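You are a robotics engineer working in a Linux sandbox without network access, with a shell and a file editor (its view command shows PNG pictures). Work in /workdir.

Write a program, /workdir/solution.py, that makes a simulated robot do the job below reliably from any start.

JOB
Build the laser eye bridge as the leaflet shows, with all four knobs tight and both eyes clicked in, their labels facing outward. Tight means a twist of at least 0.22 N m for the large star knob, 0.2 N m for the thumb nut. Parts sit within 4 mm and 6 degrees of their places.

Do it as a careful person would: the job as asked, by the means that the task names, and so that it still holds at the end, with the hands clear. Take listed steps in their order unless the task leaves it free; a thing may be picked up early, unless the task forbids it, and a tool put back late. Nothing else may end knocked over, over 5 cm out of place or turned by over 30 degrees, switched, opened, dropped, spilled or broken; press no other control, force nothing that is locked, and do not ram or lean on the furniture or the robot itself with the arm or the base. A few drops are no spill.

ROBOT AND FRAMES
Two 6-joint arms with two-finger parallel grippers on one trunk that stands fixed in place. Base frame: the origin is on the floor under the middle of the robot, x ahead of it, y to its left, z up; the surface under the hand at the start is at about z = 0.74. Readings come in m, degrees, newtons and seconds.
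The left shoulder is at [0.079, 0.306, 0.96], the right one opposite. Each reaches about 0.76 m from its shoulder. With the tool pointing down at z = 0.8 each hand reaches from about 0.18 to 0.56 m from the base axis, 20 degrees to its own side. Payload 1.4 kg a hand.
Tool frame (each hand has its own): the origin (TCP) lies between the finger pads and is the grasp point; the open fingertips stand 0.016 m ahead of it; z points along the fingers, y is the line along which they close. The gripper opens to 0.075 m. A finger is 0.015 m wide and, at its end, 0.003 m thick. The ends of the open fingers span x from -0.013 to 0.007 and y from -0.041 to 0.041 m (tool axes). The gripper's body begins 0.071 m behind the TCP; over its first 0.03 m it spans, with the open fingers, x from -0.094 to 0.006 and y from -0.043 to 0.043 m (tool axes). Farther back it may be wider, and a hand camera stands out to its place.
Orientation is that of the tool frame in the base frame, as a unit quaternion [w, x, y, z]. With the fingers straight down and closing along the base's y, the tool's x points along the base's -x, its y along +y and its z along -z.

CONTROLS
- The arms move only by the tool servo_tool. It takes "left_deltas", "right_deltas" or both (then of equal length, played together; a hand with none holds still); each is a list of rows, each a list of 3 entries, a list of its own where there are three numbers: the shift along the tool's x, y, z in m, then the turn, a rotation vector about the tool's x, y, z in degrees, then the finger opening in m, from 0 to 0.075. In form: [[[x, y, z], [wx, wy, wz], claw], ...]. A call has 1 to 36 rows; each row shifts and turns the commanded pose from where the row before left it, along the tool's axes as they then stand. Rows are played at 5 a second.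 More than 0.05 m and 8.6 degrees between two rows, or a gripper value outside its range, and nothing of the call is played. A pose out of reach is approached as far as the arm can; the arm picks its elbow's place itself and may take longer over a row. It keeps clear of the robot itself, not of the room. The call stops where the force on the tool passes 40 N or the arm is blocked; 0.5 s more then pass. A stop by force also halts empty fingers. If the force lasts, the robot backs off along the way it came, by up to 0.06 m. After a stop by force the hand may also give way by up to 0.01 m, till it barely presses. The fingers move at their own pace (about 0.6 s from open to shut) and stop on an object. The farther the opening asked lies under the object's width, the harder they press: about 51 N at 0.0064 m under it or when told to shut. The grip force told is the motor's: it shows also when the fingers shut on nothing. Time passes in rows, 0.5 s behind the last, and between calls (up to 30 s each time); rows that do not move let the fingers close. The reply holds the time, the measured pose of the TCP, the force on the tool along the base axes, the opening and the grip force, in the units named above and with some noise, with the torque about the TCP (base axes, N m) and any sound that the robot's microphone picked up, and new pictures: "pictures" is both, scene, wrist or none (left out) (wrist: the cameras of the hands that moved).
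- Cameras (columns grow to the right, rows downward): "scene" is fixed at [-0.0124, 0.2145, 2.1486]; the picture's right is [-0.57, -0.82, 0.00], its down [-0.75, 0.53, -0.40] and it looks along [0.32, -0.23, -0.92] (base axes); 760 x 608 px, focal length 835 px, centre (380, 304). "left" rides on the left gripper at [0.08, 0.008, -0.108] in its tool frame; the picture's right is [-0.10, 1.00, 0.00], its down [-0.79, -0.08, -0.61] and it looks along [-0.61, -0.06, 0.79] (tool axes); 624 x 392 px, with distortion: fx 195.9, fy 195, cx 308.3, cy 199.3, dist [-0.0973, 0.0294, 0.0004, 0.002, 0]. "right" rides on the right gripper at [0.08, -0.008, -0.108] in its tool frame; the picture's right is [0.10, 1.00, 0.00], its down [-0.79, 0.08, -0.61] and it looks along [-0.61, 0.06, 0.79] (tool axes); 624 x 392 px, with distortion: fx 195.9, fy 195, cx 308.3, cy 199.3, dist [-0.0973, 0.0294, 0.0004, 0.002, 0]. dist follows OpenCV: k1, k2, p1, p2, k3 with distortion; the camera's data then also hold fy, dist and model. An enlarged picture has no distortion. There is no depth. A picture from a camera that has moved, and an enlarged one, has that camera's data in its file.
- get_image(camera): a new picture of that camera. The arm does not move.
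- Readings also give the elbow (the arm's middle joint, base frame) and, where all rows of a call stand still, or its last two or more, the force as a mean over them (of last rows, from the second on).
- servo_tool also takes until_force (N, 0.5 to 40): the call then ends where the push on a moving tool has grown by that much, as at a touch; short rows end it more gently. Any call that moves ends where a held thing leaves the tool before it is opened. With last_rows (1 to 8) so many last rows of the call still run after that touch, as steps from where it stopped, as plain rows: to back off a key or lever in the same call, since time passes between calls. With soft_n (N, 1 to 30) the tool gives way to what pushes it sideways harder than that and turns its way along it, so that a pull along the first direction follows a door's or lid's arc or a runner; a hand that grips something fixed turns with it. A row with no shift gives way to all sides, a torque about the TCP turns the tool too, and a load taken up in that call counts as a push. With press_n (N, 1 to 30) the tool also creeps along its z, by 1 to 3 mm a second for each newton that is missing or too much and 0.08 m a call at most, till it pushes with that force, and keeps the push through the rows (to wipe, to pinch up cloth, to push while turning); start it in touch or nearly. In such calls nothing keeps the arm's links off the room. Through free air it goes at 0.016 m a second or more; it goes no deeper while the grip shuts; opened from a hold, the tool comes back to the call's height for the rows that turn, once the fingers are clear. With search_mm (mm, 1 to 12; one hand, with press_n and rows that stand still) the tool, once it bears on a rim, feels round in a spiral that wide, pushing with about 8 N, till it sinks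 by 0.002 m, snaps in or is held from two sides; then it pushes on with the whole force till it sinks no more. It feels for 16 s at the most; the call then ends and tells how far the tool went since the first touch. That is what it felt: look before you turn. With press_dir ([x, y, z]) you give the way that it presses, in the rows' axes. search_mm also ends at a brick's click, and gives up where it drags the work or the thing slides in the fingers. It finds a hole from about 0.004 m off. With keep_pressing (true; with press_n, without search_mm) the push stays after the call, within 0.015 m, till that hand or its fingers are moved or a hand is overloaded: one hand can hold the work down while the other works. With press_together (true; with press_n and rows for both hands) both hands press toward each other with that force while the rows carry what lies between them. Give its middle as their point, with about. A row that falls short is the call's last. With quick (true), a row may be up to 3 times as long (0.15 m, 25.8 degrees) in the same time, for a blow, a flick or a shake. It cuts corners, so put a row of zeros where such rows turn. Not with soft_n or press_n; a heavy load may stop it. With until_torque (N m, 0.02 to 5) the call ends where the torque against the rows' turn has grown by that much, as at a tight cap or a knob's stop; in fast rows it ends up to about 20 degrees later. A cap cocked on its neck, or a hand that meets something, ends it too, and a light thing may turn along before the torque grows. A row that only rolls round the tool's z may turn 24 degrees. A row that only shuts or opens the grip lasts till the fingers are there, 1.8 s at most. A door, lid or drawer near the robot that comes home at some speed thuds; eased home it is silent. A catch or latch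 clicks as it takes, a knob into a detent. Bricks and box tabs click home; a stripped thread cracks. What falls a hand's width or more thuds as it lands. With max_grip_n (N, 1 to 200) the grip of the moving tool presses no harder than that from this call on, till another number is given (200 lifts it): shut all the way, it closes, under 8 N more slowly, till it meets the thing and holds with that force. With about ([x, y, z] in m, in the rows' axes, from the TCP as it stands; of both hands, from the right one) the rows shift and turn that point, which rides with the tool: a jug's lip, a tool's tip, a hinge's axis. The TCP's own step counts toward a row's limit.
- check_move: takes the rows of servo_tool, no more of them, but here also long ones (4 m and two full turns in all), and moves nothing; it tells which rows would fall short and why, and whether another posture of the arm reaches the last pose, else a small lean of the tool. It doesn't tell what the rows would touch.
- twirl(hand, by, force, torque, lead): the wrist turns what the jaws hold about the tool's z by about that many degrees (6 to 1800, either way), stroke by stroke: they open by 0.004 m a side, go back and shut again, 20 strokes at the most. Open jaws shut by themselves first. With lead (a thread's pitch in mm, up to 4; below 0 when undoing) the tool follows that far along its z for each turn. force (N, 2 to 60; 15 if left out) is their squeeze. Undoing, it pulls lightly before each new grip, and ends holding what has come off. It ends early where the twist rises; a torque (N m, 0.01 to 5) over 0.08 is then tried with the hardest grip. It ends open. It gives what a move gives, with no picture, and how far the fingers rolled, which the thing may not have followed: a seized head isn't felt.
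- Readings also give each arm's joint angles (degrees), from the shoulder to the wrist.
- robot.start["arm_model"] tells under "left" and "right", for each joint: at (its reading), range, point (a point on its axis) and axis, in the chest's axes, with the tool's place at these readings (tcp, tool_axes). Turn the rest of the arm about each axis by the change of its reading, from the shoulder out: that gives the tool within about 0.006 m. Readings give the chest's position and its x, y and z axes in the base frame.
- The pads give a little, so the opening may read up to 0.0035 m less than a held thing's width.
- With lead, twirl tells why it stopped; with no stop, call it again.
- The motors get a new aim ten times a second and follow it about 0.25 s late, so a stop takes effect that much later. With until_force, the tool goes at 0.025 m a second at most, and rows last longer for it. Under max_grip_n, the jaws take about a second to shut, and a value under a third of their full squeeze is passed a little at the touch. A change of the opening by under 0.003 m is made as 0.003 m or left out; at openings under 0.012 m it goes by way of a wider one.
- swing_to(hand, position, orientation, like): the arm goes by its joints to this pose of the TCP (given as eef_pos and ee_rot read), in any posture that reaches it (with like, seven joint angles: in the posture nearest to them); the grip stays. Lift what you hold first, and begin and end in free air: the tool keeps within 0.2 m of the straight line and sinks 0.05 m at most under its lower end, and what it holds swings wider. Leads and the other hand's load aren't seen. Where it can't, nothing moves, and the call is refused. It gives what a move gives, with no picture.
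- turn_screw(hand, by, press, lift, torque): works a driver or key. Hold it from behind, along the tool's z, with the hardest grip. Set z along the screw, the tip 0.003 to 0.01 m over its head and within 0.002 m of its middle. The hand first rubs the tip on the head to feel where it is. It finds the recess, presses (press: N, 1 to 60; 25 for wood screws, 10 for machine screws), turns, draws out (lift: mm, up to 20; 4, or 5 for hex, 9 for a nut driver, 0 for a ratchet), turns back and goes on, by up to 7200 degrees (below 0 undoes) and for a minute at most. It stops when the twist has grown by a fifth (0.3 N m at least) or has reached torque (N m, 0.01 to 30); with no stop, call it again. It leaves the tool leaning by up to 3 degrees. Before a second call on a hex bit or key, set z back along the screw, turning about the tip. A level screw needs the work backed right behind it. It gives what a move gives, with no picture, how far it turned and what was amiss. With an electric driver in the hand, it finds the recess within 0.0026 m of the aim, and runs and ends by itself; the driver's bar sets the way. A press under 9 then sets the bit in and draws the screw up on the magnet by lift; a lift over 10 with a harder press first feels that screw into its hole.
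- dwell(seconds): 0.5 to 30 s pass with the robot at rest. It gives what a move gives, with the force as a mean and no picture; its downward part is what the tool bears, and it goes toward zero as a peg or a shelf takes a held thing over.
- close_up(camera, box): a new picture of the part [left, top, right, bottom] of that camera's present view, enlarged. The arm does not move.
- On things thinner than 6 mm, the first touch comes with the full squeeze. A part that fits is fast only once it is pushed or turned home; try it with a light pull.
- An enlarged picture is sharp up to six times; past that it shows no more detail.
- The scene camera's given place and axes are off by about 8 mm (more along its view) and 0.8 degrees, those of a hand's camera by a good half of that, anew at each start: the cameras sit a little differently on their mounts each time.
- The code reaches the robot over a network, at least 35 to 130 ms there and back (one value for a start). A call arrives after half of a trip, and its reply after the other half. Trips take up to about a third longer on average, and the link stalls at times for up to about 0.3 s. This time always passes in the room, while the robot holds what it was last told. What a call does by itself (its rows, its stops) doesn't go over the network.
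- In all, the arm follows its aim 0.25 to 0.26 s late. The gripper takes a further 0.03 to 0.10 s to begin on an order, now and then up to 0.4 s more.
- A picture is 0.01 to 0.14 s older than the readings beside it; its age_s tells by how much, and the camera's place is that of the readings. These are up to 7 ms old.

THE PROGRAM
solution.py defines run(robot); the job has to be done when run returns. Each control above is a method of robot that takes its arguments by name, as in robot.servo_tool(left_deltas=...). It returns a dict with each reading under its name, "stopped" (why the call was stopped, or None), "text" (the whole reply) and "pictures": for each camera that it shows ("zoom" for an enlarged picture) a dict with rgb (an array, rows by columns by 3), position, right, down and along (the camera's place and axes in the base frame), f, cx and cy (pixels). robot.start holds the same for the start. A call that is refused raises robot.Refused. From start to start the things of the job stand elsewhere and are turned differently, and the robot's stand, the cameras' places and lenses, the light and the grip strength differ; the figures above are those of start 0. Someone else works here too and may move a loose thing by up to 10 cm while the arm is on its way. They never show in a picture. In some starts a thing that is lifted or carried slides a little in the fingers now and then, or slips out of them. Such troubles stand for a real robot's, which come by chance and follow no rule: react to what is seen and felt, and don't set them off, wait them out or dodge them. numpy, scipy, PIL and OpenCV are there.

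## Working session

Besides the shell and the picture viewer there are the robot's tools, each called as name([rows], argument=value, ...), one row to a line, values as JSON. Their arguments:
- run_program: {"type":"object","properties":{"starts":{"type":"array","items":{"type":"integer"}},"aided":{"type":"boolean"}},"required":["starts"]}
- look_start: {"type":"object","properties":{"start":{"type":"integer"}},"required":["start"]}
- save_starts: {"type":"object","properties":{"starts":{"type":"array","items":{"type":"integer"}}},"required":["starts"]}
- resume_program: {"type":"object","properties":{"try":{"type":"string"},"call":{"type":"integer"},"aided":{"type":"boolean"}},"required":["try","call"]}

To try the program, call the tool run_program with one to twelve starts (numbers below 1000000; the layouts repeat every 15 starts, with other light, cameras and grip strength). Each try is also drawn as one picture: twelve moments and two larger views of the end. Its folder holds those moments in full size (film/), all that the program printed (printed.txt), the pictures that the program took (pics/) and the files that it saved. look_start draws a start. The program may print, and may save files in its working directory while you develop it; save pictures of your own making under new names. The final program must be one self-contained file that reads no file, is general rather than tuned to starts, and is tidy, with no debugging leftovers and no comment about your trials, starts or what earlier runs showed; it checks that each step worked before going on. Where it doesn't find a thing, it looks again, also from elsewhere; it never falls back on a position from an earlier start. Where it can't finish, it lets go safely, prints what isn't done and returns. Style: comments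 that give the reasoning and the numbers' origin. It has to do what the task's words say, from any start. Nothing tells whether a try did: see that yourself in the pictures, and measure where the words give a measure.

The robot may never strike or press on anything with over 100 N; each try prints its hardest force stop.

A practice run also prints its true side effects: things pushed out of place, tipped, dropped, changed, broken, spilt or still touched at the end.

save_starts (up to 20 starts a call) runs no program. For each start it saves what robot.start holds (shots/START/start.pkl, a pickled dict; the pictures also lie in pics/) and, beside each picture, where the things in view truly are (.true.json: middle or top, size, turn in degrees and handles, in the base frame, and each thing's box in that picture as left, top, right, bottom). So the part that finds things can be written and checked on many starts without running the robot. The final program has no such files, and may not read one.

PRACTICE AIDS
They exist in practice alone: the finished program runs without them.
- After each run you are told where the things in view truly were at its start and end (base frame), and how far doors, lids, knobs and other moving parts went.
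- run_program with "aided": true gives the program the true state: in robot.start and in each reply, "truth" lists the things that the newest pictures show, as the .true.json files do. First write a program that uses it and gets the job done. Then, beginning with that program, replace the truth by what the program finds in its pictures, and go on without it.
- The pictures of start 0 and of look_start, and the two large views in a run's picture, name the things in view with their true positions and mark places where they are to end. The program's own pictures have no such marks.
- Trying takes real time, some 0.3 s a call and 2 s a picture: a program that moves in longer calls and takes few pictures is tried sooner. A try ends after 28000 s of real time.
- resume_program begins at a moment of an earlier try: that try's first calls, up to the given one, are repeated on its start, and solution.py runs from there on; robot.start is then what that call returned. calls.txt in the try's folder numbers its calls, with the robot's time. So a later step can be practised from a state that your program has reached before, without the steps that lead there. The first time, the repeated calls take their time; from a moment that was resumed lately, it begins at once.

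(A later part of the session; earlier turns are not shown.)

```bash
cd /workdir && cat src/10_geometry.py && cat dev/t42.py dev/C.py dev/ed.py dev/mk.sh && grep -n "\.go(\|\.route(\|quick" src/*.py dev/log.py
```

```text
"""Builds the laser eye bridge that the leaflet shows.

The arms are soft and read their own pose a few degrees wrong, while the parts fit within a
millimetre. So the program works by sight:

1. Each hand looks at its own fingers and at the screwed-down base from several sides. That gives
   the errors of its joints and of its camera's mount.
2. The loose parts are found by colour and measured by laying their outlines on enlarged pictures.
3. For each step of the leaflet a planner picks arm and grasp. Where no single grasp reaches from the
   part to its place, the part is set down on the way and taken anew.
4. Above its place the held part and the place are measured in the same picture, lined up, and
   joined. Each step is checked before the next begins.

Lengths are in metres and angles in radians, except where a table says millimetres or degrees.
"""
import itertools
from collections import namedtuple

import cv2
import numpy as np
from scipy.optimize import least_squares
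from scipy.spatial import ConvexHull
from scipy.spatial.transform import Rotation

MM = 1e-3
DEG = np.pi / 180
TABLE = 0.74                    # the table's top, from the task
UP = np.array([0., 0., 1.])


class Mishap(Exception):
    """Something did not go as planned; the step can be tried again."""


class GiveUp(Exception):
    """The job cannot be finished."""


# ----------------------------------------------------------------------------------------------
# Poses: 4 x 4 matrices, or stacks of them
# ----------------------------------------------------------------------------------------------

def turn(axis, angle):
    """Pose that turns by `angle` about coordinate axis 0, 1 or 2."""
    i, j = (axis + 1) % 3, (axis + 2) % 3
    T = np.zeros(np.shape(angle) + (4, 4))
    T[..., axis, axis] = T[..., 3, 3] = 1
    T[..., i, i] = T[..., j, j] = np.cos(angle)
    T[..., j, i] = np.sin(angle)
    T[..., i, j] = -T[..., j, i]
    return T


def frame(R=np.eye(3), p=(0., 0., 0.)):
    T = np.zeros(np.broadcast_shapes(np.shape(R)[:-2], np.shape(p)[:-1]) + (4, 4))
    T[..., :3, :3], T[..., :3, 3], T[..., 3, 3] = R, p, 1
    return T


def shift(x=0., y=0., z=0.):
    return frame(p=np.stack(np.broadcast_arrays(x, y, z), -1))


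def inverse(T):
    R = np.swapaxes(T[..., :3, :3], -1, -2)
    return frame(R, -(R @ T[..., :3, 3:])[..., 0])


def pose_of(x):
    """Pose from a shift and a rotation vector."""
    return frame(Rotation.from_rotvec(x[..., 3:]).as_matrix(), x[..., :3])


def vector_of(T):
    return np.concatenate([T[..., :3, 3], Rotation.from_matrix(T[..., :3, :3]).as_rotvec()], -1)


def place(T, points):
    return np.asarray(points) @ T[:3, :3].T + T[:3, 3]


def about(point, T):
    """The motion T, carried out about `point` instead of the origin."""
    return frame(p=point) @ T @ frame(p=-np.asarray(point))


def unit(v):
    v = np.asarray(v, float)
    return v / (np.linalg.norm(v, axis=-1, keepdims=True) + 1e-12)


def length(v):
    return np.linalg.norm(v, axis=-1)


def spread(mm, degrees):
    """Six standard deviations of a pose, from one or three numbers each."""
    return np.r_[np.broadcast_to(mm, 3) * MM, np.broadcast_to(degrees, 3) * DEG]


def pointing(azimuth, tilt):
    """Tool with level jaws, its fingers leaning from straight down toward `azimuth`."""
    return turn(2, azimuth) @ turn(1, np.pi - tilt)


# ----------------------------------------------------------------------------------------------
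# The arm's chain. Lengths and joint ranges are those of robot.start["arm_model"].
# ----------------------------------------------------------------------------------------------

SHOULDER_OUT, UPPER_ARM, FOREARM, ELBOW_OUT, WRIST = 0.02, 0.264, 0.245, 0.06, 0.074
WRIST_TO_TCP = np.array([0.044, 0., 0.1663])
ELBOW_STRAIGHT = np.arctan2(ELBOW_OUT, FOREARM)
# Some degrees inside the true ranges, since the command has to lead the joint against friction.
# The elbow stays bent by 12 degrees, which costs 3 mm of reach and keeps it off its singularity;
# folded tighter than 138 degrees it can bring the hand against the shoulder.
JOINT_LOW = np.array([-110, -60, 12 + ELBOW_STRAIGHT / DEG, -84, -84, -114]) * DEG
JOINT_HIGH = np.array([110, 114, 138, 84, 84, 114]) * DEG


def chain(q):
    """Elbow, forearm's end, wrist frame and tool frame, seen from the shoulder."""
    a, b, c = q[..., 1], q[..., 1] + q[..., 2], q[..., 1] + q[..., 2] + q[..., 3]
    out = np.stack([np.cos(q[..., 0]), np.sin(q[..., 0]), 0 * a], -1)

    def step(r, z):
        return out * r[..., None] + UP * z[..., None]

    elbow = step(SHOULDER_OUT + UPPER_ARM * np.sin(a), UPPER_ARM * np.cos(a))
    end = elbow + step(FOREARM * np.sin(b) - ELBOW_OUT * np.cos(b), FOREARM * np.cos(b) + ELBOW_OUT * np.sin(b))
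    wrist = frame(p=end + step(WRIST * np.sin(c), WRIST * np.cos(c))) @ turn(2, q[..., 0]) @ turn(1, c)
    return elbow, end, wrist, wrist @ turn(0, q[..., 4]) @ turn(2, q[..., 5]) @ frame(p=WRIST_TO_TCP)


def joints_for(T):
    """Inverse of `chain`, elbow up. Out of reach, the elbow comes out straight."""
    R = T[..., :3, :3]
    w = T[..., :3, 3] - R @ WRIST_TO_TCP
    heading = np.arctan2(w[..., 1], w[..., 0])
    M = turn(2, -heading)[..., :3, :3] @ R
    pitch = np.arctan2(M[..., 0, 2], M[..., 2, 2]) % (2 * np.pi)
    r = np.hypot(w[..., 0], w[..., 1]) - SHOULDER_OUT - WRIST * np.sin(pitch)
    z = w[..., 2] - WRIST * np.cos(pitch)
    a, b = UPPER_ARM, np.hypot(FOREARM, ELBOW_OUT)
    bend = np.arccos(np.clip((r * r + z * z - a * a - b * b) / (2 * a * b), -1, 1))
    lift = np.arctan2(r, z) - np.arctan2(b * np.sin(bend), a + b * np.cos(bend))
    elbow = bend + ELBOW_STRAIGHT
    return np.stack([heading, lift, elbow, pitch - lift - elbow, -np.arcsin(np.clip(M[..., 1, 2], -1, 1)),
                     np.arctan2(M[..., 1, 0], M[..., 1, 1])], -1)


def room(q):
    """How far the tightest joint is from its limit; negative beyond it."""
    return np.minimum(q - JOINT_LOW, JOINT_HIGH - q).min(-1)


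def gravity_load(q):
    """Rough share of the arm's weight that bends each joint, about 1 at full stretch."""
    a, b, c = q[..., 1], q[..., 1] + q[..., 2], q[..., 1] + q[..., 2] + q[..., 3]
    hand = np.sin(c) * np.cos(q[..., 4])
    elbow = 0.12 * hand + 0.5 * np.sin(b - ELBOW_STRAIGHT)
    return np.stack([0 * a, elbow + 0.8 * np.sin(a), elbow, hand, np.sin(q[..., 4]) * np.cos(c), 0 * a], -1)


def levers(q):
    """The tool's place, and for each joint the shift and the turn that it gives the tool."""
    elbow, end, wrist, tool = chain(q)
    level, tip = wrist[..., :3, 1], tool[..., :3, 3]
    axes = np.stack([UP + 0 * level, level, level, level, wrist[..., :3, 0], tool[..., :3, 2]], -2)
    hinges = np.stack([0 * end, SHOULDER_OUT * np.cross(level, UP), elbow, end] + [wrist[..., :3, 3]] * 2, -2)
    return tip, np.concatenate([np.cross(axes, tip[..., None, :] - hinges), axes], -1)


def jacobian(pose, q):
    """Change of the shift and the turn of pose(q), in the outer axes, with each joint."""
    T = pose(q[..., None, :] + 1e-6 * np.vstack([np.zeros(6), np.eye(6)]))
    return np.swapaxes(difference(T[..., 1:, :, :], T[..., :1, :, :]), -1, -2) / 1e-6


def difference(goal, T):
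    """Shift and turn, in the outer axes, that bring T to goal."""
    turns = goal[..., :3, :3] @ np.swapaxes(T[..., :3, :3], -1, -2)
    turns = Rotation.from_matrix(turns.reshape(-1, 3, 3)).as_rotvec().reshape(turns.shape[:-1])
    return np.concatenate([goal[..., :3, 3] - T[..., :3, 3], turns], -1)


exec(open('/workdir/dev/C.py').read())
j=load('039_start53',480);b=j.bench
L,R=b.arms;R.q=R.aim=R.home
th=[t for t in j.loose(STAR_KNOB)][0];print(th.middle)
c=Plan(b,th,j.seats[7]).pick();print(c.arm.name,c.cost,L.links/DEG,L.width)
g=j.hands.above(L,c.tool,c.opening);r=b.route(L,g,L.width);print((np.array(r)/DEG).round())
P=L.paced(r);print(len(P))
ob=b.obstacles(arm=L)
rows=0;prev=L.aim
for i,q in enumerate(P):
    rows+=len(L.rows_to(prev,q,.05,False));prev=q
    cen,rad=L.balls(q,L.width);d=ob.distances(cen)-rad[:,None];k=np.unravel_index(d.argmin(),d.shape)
    print(rows,(q/DEG).round(),(L.true.tool(q)[:3,3]/MM).round(),'gap %.0f'%(d.min()/MM),'ball',k[0],(cen[k[0]]/MM).round(),'ob',(ob.rows[k[1]][0][:3,3]/MM).round())
j2=load('039_start53',487);print(j2.bench.arms[0].links/DEG,j2.bench.arms[0].tool[:3,3])
print([ps(t.T) for t in b.all_of(LEAFLET)])
exec(open('/workdir/dev/S.py').read())
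_ps=ps
import os;os.chdir('/workdir')
exec(open('/workdir/dev/hooks.py').read())
class F2(Fake): Refused=Exception
def rdir(run): return glob.glob('/workdir/runs/%s*'%run)[0]
def load(run,ck): return restore(F2(0),base64.b64encode(open('%s/ck%04d.bin'%(rdir(run),ck),'rb').read()))
def fitdump(run,n):
    d=Un(io.BytesIO(open('%s/f%04d.bin'%(rdir(run),n),'rb').read())).load();V=[]
    for v,png,mask in d['views']:
        v.image=cv2.imdecode(np.frombuffer(png,np.uint8),1).astype(np.float32);v.mask=cv2.imdecode(np.frombuffer(mask,np.uint8),0);v.grains={};b=cv2.blur(v.image,(2,3))[::3];v.noise=np.median(length(b[:,2::3]-b[:,:-2:3]));V.append(v)
    d['views']=V;return d
def show(ims,c=3,name='v.png'):
    I=[cv2.resize(i,(624,392),interpolation=cv2.INTER_AREA) for i in ims]
    while len(I)%c: I.append(0*I[0])
    cv2.imwrite('/workdir/'+name,np.vstack([np.hstack(I[i:i+c]) for i in range(0,len(I),c)])[:,:,::-1])
def flip(v,im): return im if v.camera=='scene' else im[::-1,::-1]
def sub(f,a,b,n=1):
    f='/workdir/'+(f if '/' in f else __import__('glob').glob('/workdir/src/%s*'%f)[0][9:])
    s=open(f).read(); assert s.count(a)>=1,(f,a); assert n==0 or s.count(a)==1,('many',f,a); open(f,'w').write(s.replace(a,b))
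def between(f,a,b,new):
    f='/workdir/'+(f if '/' in f else __import__('glob').glob('/workdir/src/%s*'%f)[0][9:])
    s=open(f).read(); i=s.index(a); j=s.index(b,i+1) if b else len(s); open(f,'w').write(s[:i]+new+s[j:])
#!/bin/bash
# usage: [UPTO=n] mk.sh dev/rX.py [checkpoint file]; builds /workdir/solution.py from src + dev hooks
cd /workdir; cat src/*.py dev/hooks.py dev/log.py "$1" > solution.py; echo "UPTO=${UPTO:-14}" >> solution.py
[ -n "$2" ] && echo "STATE='$(base64 -w0 $2)'" >> solution.py
python -c "import solution"
src/40_arm.py:184:    def rows_to(self, start, end, opening, quick):
src/40_arm.py:186:        limit = 3 if quick else 1
src/40_arm.py:207:            rows += self.rows_to(self.sent, command, self.opening, options.get("quick"))
src/50_bench.py:114:                self.go(arm, links, OPEN)
src/50_bench.py:167:            return self.route(arm, goal, width, berth / 2)
src/50_bench.py:177:        stopped = arm.follow(arm.paced(self.route(arm, goal, arm.width), pace))
src/50_bench.py:185:            self.go(arm, arm.home)
src/55_survey.py:45:                bench.go(arm, links)
src/57_calibrate.py:26:                bench.go(arm, links)
src/70_hand.py:94:        self.bench.go(arm, self.above(arm, T @ inverse(arm.in_hand), arm.width))
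src/70_hand.py:101:        self.bench.go(arm, self.above(arm, choice.tool, choice.opening), choice.opening)
src/70_hand.py:206:        self.bench.go(arm, self.above(arm, shift(z=0.02) @ tool, arm.width))
src/80_screw.py:38:        bench.go(arm, self.above(arm, tool, flats + RELEASE), flats + RELEASE)
src/80_screw.py:132:        self.bench.go(arm, arm.true.links(thing.T @ front), OPEN)
```

```bash
cd /workdir && cat src/60_plan.py src/70_hand.py
```

```text
# ----------------------------------------------------------------------------------------------
# Planning: which hand takes a thing how, and where it is set down on the way
# ----------------------------------------------------------------------------------------------

LIFT = 0.035                    # a hand comes down on a thing, and leaves with it, straight over this height
UP_AND_DOWN = shift(z=np.array([0, LIFT]))
LEAD_IN = np.array([0., -8., 10.]) * MM         # where a part arrives, from its first touch with its seat
FIRST_TURN = 70 * DEG           # a knob is turned this far onto its thread before it is let go
REGRASP = 4.                    # the cost of setting a thing down and taking it anew
# Ways to close on a thing: cost, room between the jaws (mm), their skew about the upright, lean and
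# swivel (degrees), and how far the hand stays short of its grip (mm). Jaws that are askew turn the
# thing or hold it by their edges; like a short grip, that is only good enough to fetch it nearer.
Closing = namedtuple("Closing", "cost spare skew lean swivel short", defaults=(0, 0, 0, 0))
CLOSINGS = sorted([Closing(0., 18), Closing(0.6, 9), Closing(3., 14, short=4)] + [
    Closing(cost, spare, sign * skew, sign * lean, sign * swivel, short) for sign in (-1, 1)
    for cost, spare, skew, lean, swivel, short in (
        (1.5, 20, 10, 0, 0, 0), (3., 30, 20, 0, 0, 0), (5., 45, 35, 0, 0, 0), (8., 60, 50, 0, 0, 0),
        (3., 14, 0, 10, 0, 0), (6., 16, 0, 20, 0, 0), (3., 14, 0, 0, 1.7, 4), (7., 14, 0, 0, 1.2, 7))])
ROUGH = 2.                      # closings that cost more than this do not take a part to its seat
RELEASE = 12 * MM               # room between the jaws on letting go

Choice = namedtuple("Choice", "cost arm tool opening")


class Seat:
    """Where a part belongs, in millimetres from the base's origin.

    depth:    its way down from the first touch
    supports: the kinds by whose outlines the seat is measured
    marks:    the points of the part that touch first
    """

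    def __init__(self, kind, where, depth, supports, marks=((0, 0, 0),)):
        self.kind, self.local, self.depth, self.supports = kind, frame(p=np.array(where) * MM), depth * MM, supports
        self.marks = np.array(marks) * MM
        self.screwed = kind in (STAR_KNOB, THUMB_NUT)
        # A hanger slides down the side of the bar, an eye down the hanger's web.
        self.guided = kind in (HANGER, EYE)
        # How well the part is lined up. The gaps are 1.5 mm a side at the least, counting the chamfers.
        twist = 0.3 if len(marks) > 1 else 20 if len(kind.copies) > 4 else 1.5
        self.tolerance = spread([0.6, 0.6, 1.5], [1.3, 1.3, twist])
        # How high it may stand when let go: a knob on its thread's start, an eye on its catch.
        self.proud = self.depth + 2 * MM if self.screwed else self.depth / 2 if kind is EYE else 2.5 * MM
        self.thing, self.home, self.pinches, self.done = None, None, 0, False

    def poses(self, base):
        """The part's poses there that count as the same; a knob may start at any angle."""
        return base @ self.local @ (turns(36) if self.screwed else self.kind.copies)

    def motions(self, base):
        """How the part moves about there, in the world's axes."""
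        motions = [shift(z=self.depth), frame(p=base[:3, :3] @ LEAD_IN + self.depth * UP), np.eye(4)]
        if self.screwed:
            motions += [about((base @ self.local)[:3, 3], turn(2, -FIRST_TURN * share)) for share in (0.5, 1)]
        return np.array(motions)


def leaflet_steps():
    """The seats in the leaflet's order."""
    post, spacer = SOCKET_FLOOR + POST_TOP, SOCKET_FLOOR + POST_BODY
    bar = spacer + SPACER_TOP
    top, hanger = bar + BAR_TOP, bar + BAR_TOP - TAB_BOTTOM
    frames = [POST, SPACER, BAR]
    sides = (1, -1)             # first the side away from the rack, so that no post stands in the other's way
    return [Seat(STRIP, (0, FRAME_Y, PLATE_TOP), FRAME_TOP - PLATE_TOP, [BASE], [(-55, 0, 0), (55, 0, 0)]),
            *(Seat(POST, (s * SOCKET_X, 0, SOCKET_FLOOR), SOCKET_TOP - SOCKET_FLOOR, [BASE]) for s in sides),
            *(Seat(SPACER, (s * SOCKET_X, 0, spacer), post - spacer, [POST]) for s in sides),
            Seat(BAR, (0, 0, bar), post - bar, [POST, SPACER], [(s * SOCKET_X, 0, 0) for s in sides]),
            *(Seat(STAR_KNOB, (s * SOCKET_X, 0, top), post - top, frames) for s in sides),
            *(Seat(HANGER, (s * STUD_X, 0, hanger), BAR_STUD_TOP - BAR_TOP, frames, [(0, 0, TAB_BOTTOM)])
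              for s in sides),
            *(Seat(THUMB_NUT, (s * STUD_X, 0, hanger + TAB_TOP), bar + BAR_STUD_TOP - hanger - TAB_TOP, frames)
              for s in sides),
            *(Seat(EYE, (s * STUD_X, POCKET_Y, hanger + POCKET_FLOOR), POCKET_TOP - POCKET_FLOOR, [HANGER])
              for s in sides)]


def strain(arm, tools, openings, motions, obstacles=None, fine=False, most_lean=68 * DEG):
    """How awkward each tool pose is, with the given motions round it; infinite where it cannot be done."""
    shape, tools = tools.shape[:-2], tools.reshape(-1, 4, 4)
    cost = np.full(len(tools), np.inf)
    live = np.flatnonzero(tools[:, 2, 2] < -np.cos(most_lean))
    live = live[room(arm.true.links(tools[live], 0)) > -8 * DEG]
    openings = np.broadcast_to(openings, shape).ravel()
    heights = tools[live, 2, :3] @ arm.centres.T + np.outer(tools[live, 2, 1] * openings[live], arm.opens) - arm.radii
    live = live[heights.min(1) + tools[live, 2, 3] > TABLE + 0.5 * MM]
    links = arm.true.links(motions[:, None] @ tools[live], 1 if obstacles is None else 2)
    spare = room(links).min(0)
    live, links, spare = live[spare > 0], links[:, spare > 0], spare[spare > 0]
    openings = openings[live]
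    # Best is an arm that is far from its limits, hardly leans its tool, and keeps its wrist straight.
    cost[live] = (1.5 * np.exp(-spare / (7 * DEG)) + 2 * (1 + tools[live, 2, 2])
                  + (links[0] / (90 * DEG)) ** 2 @ [0.3, 0.5, 0, 0, 0.6, 0.4])
    # The straighter the elbow, the more a millimetre's rounding of the command stirs the joints.
    bend = links[0, :, 2] - ELBOW_STRAIGHT
    cost[live] += (np.maximum(70 * DEG - bend, 0) / (12 * DEG if fine else 25 * DEG)) ** 2
    if obstacles is not None and len(live):
        gap = obstacles.gap(*arm.balls(links, openings)).min(0)
        cost[live] += np.where(gap > 0.5 * MM, 2.5 * np.exp(-np.abs(gap) / (3 * MM)), np.inf)
    return cost.reshape(shape)


class Plan:
    """The cheapest way to bring a thing to its seat.

    Each resting place gets the cost of the rest of the way from there. Places on the table are
    checked against their neighbours only once a way leads over them.
    """

    def __init__(self, bench, thing, seat, extra=()):
        self.bench, self.thing, self.kind = bench, thing, thing.kind
        # The first obstacle is the table, which fingertips may come closer to than to anything else.
        self.obstacles = obstacles = Obstacles(bench.obstacles([thing]).rows[1:] + list(extra))
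        base = bench.all_of(BASE)[0].T
        self.places, self.motions = [seat.poses(base)], [seat.motions(base)]      # the seat is place 0
        self.costs = np.array([[self.row(arm, 0, obstacles)] for arm in bench.arms])
        self.checked, self.togo, self.onward = {(0, 0), (1, 0)}, np.zeros(1), np.zeros((1, 2), int)
        self.fees, self.taken, self.spread_out = [0.], {}, False

    def row(self, arm, index, obstacles=None):
        tools = self.places[index][:, None] @ self.kind.grasps
        return strain(arm, tools, self.kind.widths + RELEASE, self.motions[index], obstacles, index == 0).min(0)

    def add_places(self):
        """Free patches of the table between robot and base, and all ways to lie steadily on them."""
        kind, obstacles, self.spread_out = self.kind, self.obstacles, True
        spots = np.array(list(itertools.product(np.arange(0.25, 0.48, 0.02), np.arange(-0.46, 0.47, 0.02), [TABLE])))
        free = np.minimum(obstacles.distances(spots + 0.01 * UP).min(1), kind.radius + 0.07) - 0.05 * np.abs(spots[:, 1])
        for _ in range(7):
            spot = spots[free.argmax()]
            free[length(spots - spot) < 0.09] = -1
            for rest in kind.steady_rests:
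                for heading in kind.headings(rest, 20 * DEG):
                    T = kind.resting(turn(2, heading) @ rest, spot)
                    if obstacles.gap(place(T, kind.balls), 0) > 0.018:
                        self.places.append(T @ kind.copies)
                        self.motions.append(UP_AND_DOWN)
                        self.fees.append(REGRASP + (rest is not kind.rests[0]))
        more = [[self.row(arm, index) for index in range(1, len(self.places))] for arm in self.bench.arms]
        self.costs = np.concatenate([self.costs, np.reshape(more, (2, -1, len(kind.grasps)))], 1)
        self.settle_costs()

    def settle_costs(self):
        """`togo`: the cost from each place to the seat; `onward`: by which arm and to which place."""
        count = len(self.places)
        self.togo = np.r_[0, np.full(count - 1, np.inf)]
        for _ in range(3):
            ahead = self.costs + self.togo[:, None]
            ways = (self.costs + (ahead.min(1) + self.kind.costs)[:, None]).swapaxes(0, 1).reshape(count, -1)
            sides, grasps = np.divmod(ways.argmin(1), len(self.kind.grasps))
            self.togo = np.r_[0, ways.min(1)[1:]] + self.fees
            self.onward = np.c_[sides, ahead.argmin(1)[sides, grasps]]

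    def confirmed(self, side, index):
        """Checks the way on from setting the thing down at a place. False if that has changed the costs."""
        stops = [(side, index)]
        while index and len(stops) < 9:
            side, after = self.onward[index]
            stops, index = stops + [(side, index), (side, after)], after
        new = set(stops) - self.checked
        for side, index in new:
            self.costs[side, index] = self.row(self.bench.arms[side], index, self.obstacles)
        self.checked |= new
        if new:
            self.settle_costs()
        return not new

    def takings(self, arm, closing):
        """For each grasp: the cost of taking the thing where it lies, the best tool pose and the opening."""
        kind, thing = self.kind, self.thing
        if (arm, closing) not in self.taken:
            openings = np.minimum(kind.widths + closing.spare * MM, OPEN)
            tools = thing.T @ kind.copies[:, None] @ (kind.grasps @ about(PINCH, turn(1, closing.swivel * DEG)))
            twist = (closing.skew * UP + closing.lean * np.cross(UP, tools[..., :3, 1])) * DEG
            twist = frame(Rotation.from_rotvec(twist.reshape(-1, 3)).as_matrix()).reshape(tools.shape)
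            tools = (shift(z=openings / 2 * np.sin(abs(closing.lean) * DEG))
                     @ about((tools @ frame(p=PINCH))[..., :3, 3], twist) @ tools @ shift(z=-closing.short * MM))
            cost = strain(arm, tools, openings, shift(z=np.array([0, LIFT / 2, LIFT])), self.obstacles)
            live = np.isfinite(cost)
            if (closing.skew or closing.lean) and live.any():
                balls = arm.balls(arm.true.links(tools[live]), np.broadcast_to(openings, live.shape)[live])
                cost[live] += np.where(Obstacles(kind.obstacles(thing.T)).gap(*balls) > 2.5 * MM, 0, np.inf)
            self.taken[arm, closing] = (cost.min(0) + closing.cost + kind.costs,
                                        tools[cost.argmin(0), np.arange(len(openings))], openings)
        return self.taken[arm, closing]

    def ease(self):
        """The least cost of taking the thing at all."""
        least = np.inf
        for closing, arm in itertools.product(CLOSINGS, self.bench.arms):
            if closing.cost < least:
                least = min(least, self.takings(arm, closing)[0].min())
        return least

    def pick(self, to_table=False):
        """The best way to take the thing now. With `to_table` it is not to go to its seat yet."""
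        best = Choice(np.inf, None, None, None)
        for closing, (side, arm) in itertools.product(CLOSINGS, enumerate(self.bench.arms)):
            rough = to_table or closing.cost > ROUGH
            while closing.cost + rough * REGRASP + self.costs[:, 0].min() < best.cost:
                costs, tools, openings = self.takings(arm, closing)
                total = costs + self.costs[side] + self.togo[:, None]
                total[0] += np.inf if rough else 0
                index, grasp = np.unravel_index(total.argmin(), total.shape)
                if total[index, grasp] >= best.cost:
                    break
                if self.confirmed(side, index):
                    best = Choice(total[index, grasp], arm, tools[grasp], openings[grasp])
            if not self.spread_out and closing.cost > ROUGH:
                break
        if self.spread_out or best.cost < REGRASP + 3 or np.isinf(self.ease()):
            return best
        self.add_places()
        return self.pick(to_table)

    def put(self, arm, to_table=False):
        """The best place for the thing as it now sits in the hand: its index and the pose there, if any."""
        grasp, side = inverse(arm.in_hand), self.bench.arms.index(arm)

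        def costs_at(index, obstacles=None):
            return strain(arm, self.places[index] @ grasp, arm.width + RELEASE, self.motions[index], obstacles, index == 0)

        options = [costs_at(0, self.obstacles) + (np.inf if to_table else 0)]
        if not self.spread_out and options[0].min() > REGRASP + 3:
            self.add_places()
        options += [costs_at(index) for index in range(1, len(self.places))]
        exact = {0}
        while True:
            total = np.array([option.min() for option in options]) + self.togo
            index = total.argmin()
            if np.isinf(total[index]):
                return None, None
            if index not in exact:
                options[index] = costs_at(index, self.obstacles)
                exact.add(index)
            elif self.confirmed(side, index):
                return index, self.places[index][options[index].argmin()]
# ----------------------------------------------------------------------------------------------
# Taking, carrying and setting down
# ----------------------------------------------------------------------------------------------

class Handling:
    def __init__(self, bench):
        self.bench = bench

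    def sight(self, camera, thing, radius=0.012):
        """Measures a resting thing anew, in the camera's own reckoning, and returns the picture.
        None if the thing is not near where it was."""
        kind, sigma, T = thing.kind, spread([5, 5, 2.5], [1, 1, 6]), thing.kind.settled(thing.T)
        view = self.bench.look(camera, place(T, kind.corners), radius)
        others = self.bench.around(thing.middle, 0.15, [thing])
        if len(outline(kind.shape, T, view, others).points) < 0.25 * len(outline(kind.shape, T, view, whole=True).points):
            return view                 # mostly hidden from here, so the picture tells nothing new
        headings = kind.headings(T, min(10 * DEG, 4 * MM / kind.radius))
        if kind is POST and T[2, 2] > 0.9:          # its square foot is out of sight
            headings, sigma[5] = np.zeros(1), 0.1 * DEG
        found = steady_fit(kind.shape, T, [view], sigma, others=others)
        if found.quality < SURE:
            away = 6 * MM * unit((thing.middle - view.T[:3, 3]) * [1, 1, 0])
            turned = about(thing.middle, turn(2, headings)) @ T
            poses = (frame(p=np.outer(np.arange(-2, 3), away))[:, None] @ turned).reshape(-1, 4, 4)
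            other = locate(kind.shape, poses, [view], radius, sigma, others, level=False, tries=5)
            found = other if beats(other, found) else found
        if found.quality < FOUND:
            found = propped(kind, found, view, others)
        if found.quality < FOUND:
            return None
        thing.T = kind.nearest(found.T, T)
        thing.sure &= not kind.markings or length(difference(thing.T, T)[3:]) < 30 * DEG
        return view

    def votes(self, thing, T, view):
        """For each flip of T: 1 for every marking that the picture shows, -1 for one that it should and does not."""
        eye, votes = view.T[:3, 3], np.zeros(len(thing.kind.flips))
        for (index, pose), mark in itertools.product(enumerate(T @ thing.kind.flips), thing.kind.markings):
            points = place(pose, mark.points)
            shown = view.shows(points) & (unit(eye - points) @ pose[:3, :3] @ mark.normal > np.cos(72 * DEG))
            for shape, other in self.bench.around(pose[:3, 3], 0.15, [thing]):
                shown[shown] = ~shape.hides(place(inverse(other), points[shown]), place(inverse(other), eye))
            if shown.all(0).mean() > 0.3:
                inside, beside = np.log(view.sample(view.project(points[:, shown.all(0)])[0]).mean(1) + 5)
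                votes[index] += 1 if (inside - beside) @ mark.tint > mark.least else -1
        return votes

    def orient(self, thing):
        """Tells by its markings which way round a resting thing lies."""
        kind, votes = thing.kind, np.zeros(len(thing.kind.flips))
        faces = [(place(T, mark.points[0].mean(0)), T[:3, :3] @ mark.normal)
                 for T in thing.T @ kind.flips for mark in kind.markings]
        for arm in self.bench.vantages(*np.swapaxes(faces, 0, 1), [thing]):
            view = self.sight(arm, thing)
            if not view:
                self.bench.forget(thing)
                return
            votes += self.votes(thing, thing.T, view)
            if (votes == votes.max()).sum() == 1:
                thing.T, thing.sure = thing.T @ kind.flips[votes.argmax()], True
                return
        raise Mishap("the markings of the %s cannot be made out" % kind.name)

    def see_held(self, arm, views=None):
        """Measures how the thing sits in the hand. It can slide along the pads and swivel between them."""
        kind, pinch = arm.held.kind, arm.tool @ frame(p=PINCH)
        T, sigma = arm.tool @ arm.in_hand, spread([3, 1, 3], [2, 4, 2])
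        views = views or [self.bench.look(arm, place(T, kind.corners), 0.012)]
        others = self.bench.around(pinch[:3, 3], 0.15, [arm.held])
        found = steady_fit(kind.shape, T, views, sigma, others=others, axes=pinch)
        if found.quality < 0.72:
            views = [self.bench.look(arm, place(T, kind.corners), 0.05)] + views
            swivels = pinch @ turn(1, np.arange(-48, 49, 6) * DEG) @ inverse(pinch)
            poses = (shift(z=-np.arange(0, kind.radius, 0.012))[:, None] @ swivels @ T).reshape(-1, 4, 4)
            fits = [steady_fit(kind.shape, guess, views, spread([8, 3, 8], 8), others=others, axes=pinch)
                    for guess in [T, arm.held.T] + seek(kind.shape, poses, views[0], 0.012, others, level=False)[:5]]
            fits = [each for each in fits if Obstacles(kind.obstacles(each.T)).distances(pinch[:3, 3]).min() < 0.012]
            found = steady_fit(kind.shape, T, views, sigma, others=others, axes=pinch)
            found = max([found] + [each for each in fits if beats(each, found)], key=lambda each: each.quality)
        if found.quality < FOUND:
            raise Mishap("the %s cannot be made out in the hand" % kind.name)
        arm.in_hand = inverse(arm.tool) @ found.T

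    def check_hold(self, arm, views=None, leeway=1.):
        """Measures the held thing anew; if it has moved by more than a few millimetres, the plan is void."""
        before, kind = arm.in_hand, arm.held.kind
        self.see_held(arm, views)
        moved = difference(arm.in_hand @ frame(p=kind.middle), before @ frame(p=kind.middle)) / leeway
        if length(moved[:3]) > 3 * MM or length(moved[3:]) > 4 * DEG:
            raise Mishap("the %s has slid in the fingers" % kind.name)

    def carry(self, arm, T):
        """Brings the held thing over the pose T."""
        self.bench.go(arm, self.above(arm, T @ inverse(arm.in_hand), arm.width))
        self.check_hold(arm)

    def pick(self, thing, choice):
        """Takes a thing. False if, seen from close by, it lies otherwise than the choice assumed."""
        arm, kind, assumed = choice.arm, thing.kind, thing.T
        grasp = inverse(assumed) @ choice.tool
        self.bench.go(arm, self.above(arm, choice.tool, choice.opening), choice.opening)
        for height in (0.012, 0):
            if not self.sight(arm, thing):
                self.bench.forget(thing)
                return False
            if length(place(thing.T, kind.corners) - place(assumed, kind.corners)).max() > 0.012:
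                return False
            arm.line(shift(z=height) @ thing.T @ grasp)
        arm.settle(thing.T @ grasp, spread([1.8, 1.8, 1.3], 2), rounds=3)
        self.sight(arm, thing)
        arm.grip(0)
        if arm.width < 3 * MM:
            arm.grip(choice.opening)
            self.rise(arm)
            raise Mishap("the fingers shut on nothing")
        arm.held, arm.in_hand = thing, self.squeezed(thing, inverse(arm.tool) @ thing.T)
        for _ in range(2):
            self.rise(arm)
            self.see_held(arm)
            if place(arm.tool @ arm.in_hand, kind.middle)[2] > thing.middle[2] + 4 * MM:
                return True
        self.let_go(arm)
        self.rise(arm)
        raise Mishap("the %s has slid through the fingers" % kind.name)

    @staticmethod
    def squeezed(thing, in_hand):
        """Where the jaws will have pushed a thing: onto the nearest of its grips."""
        grasps = (thing.kind.copies[:, None] @ thing.kind.grasps).reshape(-1, 4, 4)
        pinches = in_hand @ grasps @ frame(p=PINCH)
        best = pinches[np.argmin(length(pinches[:, :3, 3] - PINCH) + 0.02 * length(pinches[:, :3, 1] - Y))]
        align = frame(Rotation.align_vectors([Y], [best[:3, 1]])[0].as_matrix())
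        return shift(y=-best[1, 3]) @ about(best[:3, 3], align) @ in_hand

    def let_go(self, arm):
        """Opens without a jolt, and at first only a little, so that the thing settles between the pads."""
        arm.relax()
        width = arm.width
        arm.grip(min(width + 3.5 * MM, OPEN))
        arm.held = None
        arm.relax()
        arm.grip(min(width + RELEASE, OPEN))

    def above(self, arm, tool, width):
        """The lowest posture straight over `tool` in which hand and load are clear of everything,
        short of the end of the arm's reach and of anything overhead."""
        links = arm.true.links(shift(z=np.arange(0, 0.13, 0.005)) @ tool)
        gaps = self.bench.obstacles().gap(*arm.balls(links, width, arm.load))
        barred = (room(links) < -2 * DEG) | (gaps < np.minimum(np.maximum.accumulate(gaps), 0) - 2.5 * MM)
        worth = np.minimum(gaps, 0.8 * BERTH) + 1e-6 * np.minimum(np.arange(len(links)), 6)     # 3 cm, if all else is equal
        return links[2 + np.argmax(worth[2:max(3, np.argmax(np.r_[barred, True]))])]

    def rise(self, arm):
        """Straight up, or at the end of the arm's reach by the shoulder alone."""
        arm.aim, goal = arm.links, self.above(arm, arm.tool, arm.width)
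        if min(room(goal), room(arm.links)) < -2 * DEG:
            arm.nudge(-LIFT * arm.dip(np.eye(4)), np.linspace(0, 1, 7)[1:])
        else:
            arm.line(arm.true.tool(goal))

    def lose(self, arm):
        arm.held.T = arm.tool @ arm.in_hand
        self.bench.forget(arm.held)
        arm.held = None

    def withdraw(self, arm):
        """Rises; a held thing that has caught somewhere is left there."""
        start = arm.tool
        try:
            self.rise(arm)
        except Mishap:
            if arm.held and arm.tool[2, 3] < start[2, 3] + 0.01:
                self.lose(arm)
                self.let_go(arm)
            raise

    def put_down(self, arm, T):
        thing = arm.held
        self.carry(arm, shift(z=0.01) @ T)
        self.land(arm, T)
        if not self.sight(arm, thing):
            self.bench.forget(thing)

    def land(self, arm, T):
        thing, tool = arm.held, T @ inverse(arm.in_hand)
        arm.line(shift(z=5 * MM) @ tool)
        arm.settle(shift(z=5 * MM) @ tool, spread([5, 5, 1.5], [1.5, 1.5, 5]), rounds=2)
        # The table's height is known to 2 or 3 mm; the soft arm takes up the excess with a few newtons.
        arm.follow(arm.straight(shift(z=-2.5 * MM) @ tool, 0.15), free=False)
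        thing.T = thing.kind.resting(T, place(arm.tool @ arm.in_hand, thing.kind.middle))
        self.let_go(arm)
        self.rise(arm)

    def set_aside(self, arm):
        """For a thing that is held too awkwardly for anything else: lays it on a free patch, as flat as will go."""
        thing, obstacles = arm.held, Obstacles(self.bench.obstacles().rows[1:])
        tools = self.bench.postures(arm)[1]
        lowest = np.minimum((tools[:, 2, :3] @ arm.load.T).min(1), tools[:, 2, :3] @ PINCH - 0.014)
        tools = shift(z=TABLE - lowest - tools[:, 2, 3]) @ tools
        middles = (tools @ arm.in_hand @ frame(p=thing.kind.middle))[:, :3, 3]
        costs = 200 * middles[:, 2] + 60 * length(middles[:, :2] - [0.33, 0.15 * arm.side]) ** 2
        best = np.argsort(costs)[:1500]
        free = obstacles.gap(arm.load @ np.swapaxes(tools[best, :3, :3], 1, 2) + tools[best, None, :3, 3], 0)
        costs = costs[best] - 500 * free + strain(arm, tools[best], arm.width + RELEASE, UP_AND_DOWN, obstacles)
        tool = tools[best[costs.argmin()]]
        self.bench.go(arm, self.above(arm, shift(z=0.02) @ tool, arm.width))
        self.land(arm, tool @ arm.in_hand)
        self.bench.forget(thing)
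```

```bash
cd /workdir && ls runs | tail -20; ls runs/039_start53 | head -20; grep -c "out of reach" runs/039*/log.txt runs/039*/calls.txt runs/039*/printed.txt 2>/dev/null | head -40; cat dev/log.py; cat dev/r4.py
```

```text
037_start62
037_start63
037_start64
038_start52
038_start54
038_start57
039_start50
039_start51
039_start53
039_start55
039_start56
039_start58
039_start59
039_start60
039_start61
039_start62
039_start63
039_start64
040_start53
041_start53
calls.txt
ck0074.bin
ck0077.bin
ck0088.bin
ck0121.bin
ck0133.bin
ck0154.bin
ck0166.bin
ck0201.bin
ck0213.bin
ck0245.bin
ck0256.bin
ck0276.bin
ck0287.bin
ck0324.bin
ck0336.bin
ck0363.bin
ck0480.bin
ck0487.bin
ck0498.bin
runs/039_start50/log.txt:0
runs/039_start51/log.txt:0
runs/039_start53/log.txt:0
runs/039_start55/log.txt:0
runs/039_start56/log.txt:0
runs/039_start58/log.txt:0
runs/039_start59/log.txt:0
runs/039_start60/log.txt:0
runs/039_start61/log.txt:0
runs/039_start62/log.txt:0
runs/039_start63/log.txt:0
runs/039_start64/log.txt:0
runs/039_start50/calls.txt:0
runs/039_start51/calls.txt:0
runs/039_start53/calls.txt:0
runs/039_start55/calls.txt:0
runs/039_start56/calls.txt:0
runs/039_start58/calls.txt:0
runs/039_start59/calls.txt:0
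runs/039_start60/calls.txt:0
runs/039_start61/calls.txt:0
runs/039_start62/calls.txt:0
runs/039_start63/calls.txt:0
runs/039_start64/calls.txt:0
runs/039_start50/printed.txt:0
runs/039_start51/printed.txt:0
runs/039_start53/printed.txt:0
runs/039_start55/printed.txt:0
runs/039_start56/printed.txt:0
runs/039_start58/printed.txt:0
runs/039_start59/printed.txt:0
runs/039_start60/printed.txt:0
runs/039_start61/printed.txt:0
runs/039_start62/printed.txt:0
runs/039_start63/printed.txt:0
runs/039_start64/printed.txt:0
Dev.v=1
@wrap(globals(),'steady_fit')
def _(f,shape,T,views,sigma,**k):
    r=f(shape,T,views,sigma,**k)
    if Dev.v>1:
        n=[snap(v,[(shape,r.T)],'%s %.2f'%(NAMES.get(id(shape),'seat'),r.quality),k.get('others',())) for v in views]
        dump(n[0],views,shape=shape,T=T,sigma=sigma,k=k,r=r.T)
        log('    fit',NAMES.get(id(shape),'seat'),'q %.2f n %d'%(r.quality,r.support),ds(difference(r.T,T)),'pic',n[0])
    return r
@wrap(Arm,'settle')
def _(f,self,goal,tol,point=np.eye(4),**k):
    c=Dev.calls;e=difference(goal,self.tool@point);r=f(self,goal,tol,point,**k);log('   settle',ds(e),'->',ds(difference(goal,self.tool@point)),r,Dev.calls-c);return r
@wrap(Arm,'line')
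def _(f,self,T,*a,**k):
    r=f(self,T,*a,**k);log('   line',k.get('free',''),'err',ds(difference(T,self.tool)),'F',self.reply[self.name+'_contact_force'],'sag',self.sag/DEG);return r
@wrap(Arm,'grip')
def _(f,self,o,**k):
    T=self.tool;f(self,o,**k)
    if Dev.v>1: log('   grip %.1f -> %.1f'%(o/MM,self.width/MM),self.reply[self.name+'_finger_force'],'moved',ds(difference(self.tool,T)))
@wrap(Bench,'go')
def _(f,self,arm,goal,*a,**k):
    t=Dev.simt;f(self,arm,goal,*a,**k)
    if Dev.v>1: log('  go',arm.name,(goal/DEG).round(),'err',(arm.links-goal)/DEG,'%.0fs'%(Dev.simt-t))
@wrap(Handling,'pick')
def _(f,self,th,c):
    log('PICK',th.kind.name,th.middle/MM,c.arm.name,'cost %.1f tilt %.0f open %.0f'%(c.cost,np.arccos(-c.tool[2,2])/DEG,c.opening/MM),'pinch',place(inverse(th.T)@c.tool,PINCH)/MM);T=th.T
    r=f(self,th,c);log('  picked',r,'moved',ds(difference(th.T,T)),'in hand pinch',place(inverse(c.arm.in_hand),PINCH)/MM if r else '');return r
@wrap(Handling,'put_down')
def _(f,self,arm,T):
    th=arm.held;log('PUT',th.kind.name,ps(T));f(self,arm,T);log('  put',th in self.bench.things,ds(difference(th.T,T)))
@wrap(Joining,'measure')
def _(f,self,arm,seat,copy,*a):
    h=f(self,arm,seat,copy,*a);m=frame(p=seat.marks.mean(0));log('  measure: part-home',ds(difference(arm.tool@arm.in_hand@m,h@m)),'depth %.1f'%(seat.depth/MM),'seat-nominal',ds(difference(h@m,self.bench.all_of(BASE)[0].T@seat.local@copy@m)));return h
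@wrap(Joining,'gauge')
def _(f,self,arm,seat):
    r=f(self,arm,seat);log('  gauge',seat.kind.name,r and '%.1f'%(r/MM),ds(difference(seat.thing.T,seat.home)));return r
@wrap(Handling,'sight')
def _(f,self,cam,th,*a):
    T=th.T;r=f(self,cam,th,*a);d=difference(th.T,T)
    if not r or length(d[:3])>6*MM or length(d[3:])>6*DEG: log('  SIGHT',th.kind.name,bool(r),ds(d),'pic',snap(r,[(th.kind.shape,th.T)],'sight') if r else 0)
    return r
@wrap(Handling,'set_aside')
def _(f,self,arm):
    log('ASIDE',arm.held.kind.name);f(self,arm)
@wrap(Fastening,'press_home')
def _(f,self,seat):
    log('PRESS');f(self,seat);arm=max(self.bench.arms,key=lambda a:length(a.links-a.home));T=seat.thing.T
    self.votes(seat.thing,T,self.bench.look(arm,place(T,EYE.corners),.02));self.gauge(arm,seat);seat.thing.T=T
_feel=Joining.feel
def _(arm,seat,home):
    T=arm.tool;_feel(arm,seat,home);log('  feel',ds(difference(arm.tool@arm.in_hand,T@arm.in_hand)))
Joining.feel=staticmethod(_)
_away=Joining.comes_away
def _(arm):
    T=arm.tool;r=_away(arm);log('  AWAY',r,ds(difference(arm.tool,T)));return r
Joining.comes_away=staticmethod(_)
@wrap(Handling,'votes')
def _(f,self,th,T,view):
    r=f(self,th,T,view)
    if th.kind.markings:
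        n=snap(view,[(th.kind.shape,T)],'votes %s'%r);c=[]
        for pose in T@th.kind.flips:
            for m in th.kind.markings:
                P=place(pose,m.points);ok=(view.shows(P)&(unit(view.T[:3,3]-P)@pose[:3,:3]@m.normal>.3)).all(0)
                if ok.mean()>.3: a,b=np.log(view.sample(view.project(P[:,ok])[0]).mean(1)+5);c.append('%.2f/%.2f'%((a-b)@m.tint,m.least))
        log('  votes',th.kind.name,r,*c,'pic',n)
    return r
@wrap(Survey,'scan')
def _(f,self,cam,*a,**k):
    old=list(self.bench.things);f(self,cam,*a,**k);new=self.bench.things
    log('  scan',cam.name,*['-%s %s'%(t.kind.name,(t.middle/MM).round()) for t in old if t not in new],*['+%s %s up%s'%(t.kind.name,(t.middle/MM).round(),t.T[2,:3].round(1)) for t in new if t not in old])
@wrap(Arm,'bear_down')
def _(f,self,tools,force,*a,**k):
    r=f(self,tools,force,*a,**k);log('   bear %.1f'%np.max(force),'err',ds(difference(self.tool,tools[-1])),'F',self.reply[self.name+'_contact_force'],'tw',self.twist,'w %.1f'%(self.width/MM),r or '');return r
@wrap(Fastening,'wrench')
def _(f,self,th):
    r=f(self,th);log('SCREW',th.kind.name,r[0].name,'tilt %.0f stroke %.0f'%(np.arccos(-r[1][2,2])/DEG,r[2]/DEG));return r
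def truth(arm):
    if 'truth' not in Dev.spy.start or not arm.held: return ''
    r=Dev.spy.get_image(camera=arm.name);c=place(arm.tool@arm.in_hand,arm.held.kind.middle)
    t=min(r.get('truth',[]),key=lambda t:length(np.array(t.get('centre',[0,0,0]))-c),default=None)
    return t and 'TRUE %s %s yaw %s tilt %s'%(t['name'],t['centre'],t.get('yaw'),t.get('tilt'))
@wrap(Job,'advance')
def _(f,self,seat):
    checkpoint(self,seat.kind.name+(' held' if self.holder() else ''));return f(self,seat)
_print=print
def print(*a,**k):
    if 'file' in k: _print(*a,**k)
    else: log('PRINT',*a)
def begin(robot):
    if STATE: return restore(robot,STATE)
    Dev.spy=Spy(robot);job=Job(Dev.spy);job.get_ready()
    for t in sorted(job.bench.things,key=lambda t:t.kind.name): log(t.kind.name,t.middle/MM,ps(t.T))
    return job
@wrap(Arm,'take')
def _(f,self,reply,*a):
    f(self,reply,*a)
    extra=[k for k in reply if not k.startswith(('left','right','chest','stop')) and k not in('time_s','stopped','text','pictures','truth')]
    if extra: log('  EXTRA',{k:str(reply[k])[:150] for k in extra})
def run(robot):
    job=None
    try:
        job=begin(robot);Dev.v=2
        for seat in job.seats[:UPTO]:
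            if seat.done: continue
            if seat is job.seats[1]: job.persist(job.bring_forward,12)
            if not job.persist(lambda:job.advance(seat),24): break
    except Exception: oops()
    if job:
        checkpoint(job,'end');sys.stdout.write('done %d\n'%sum(s.done for s in job.seats))
        try: job.persist(job.stand_clear,12)
        except Exception: oops()
```

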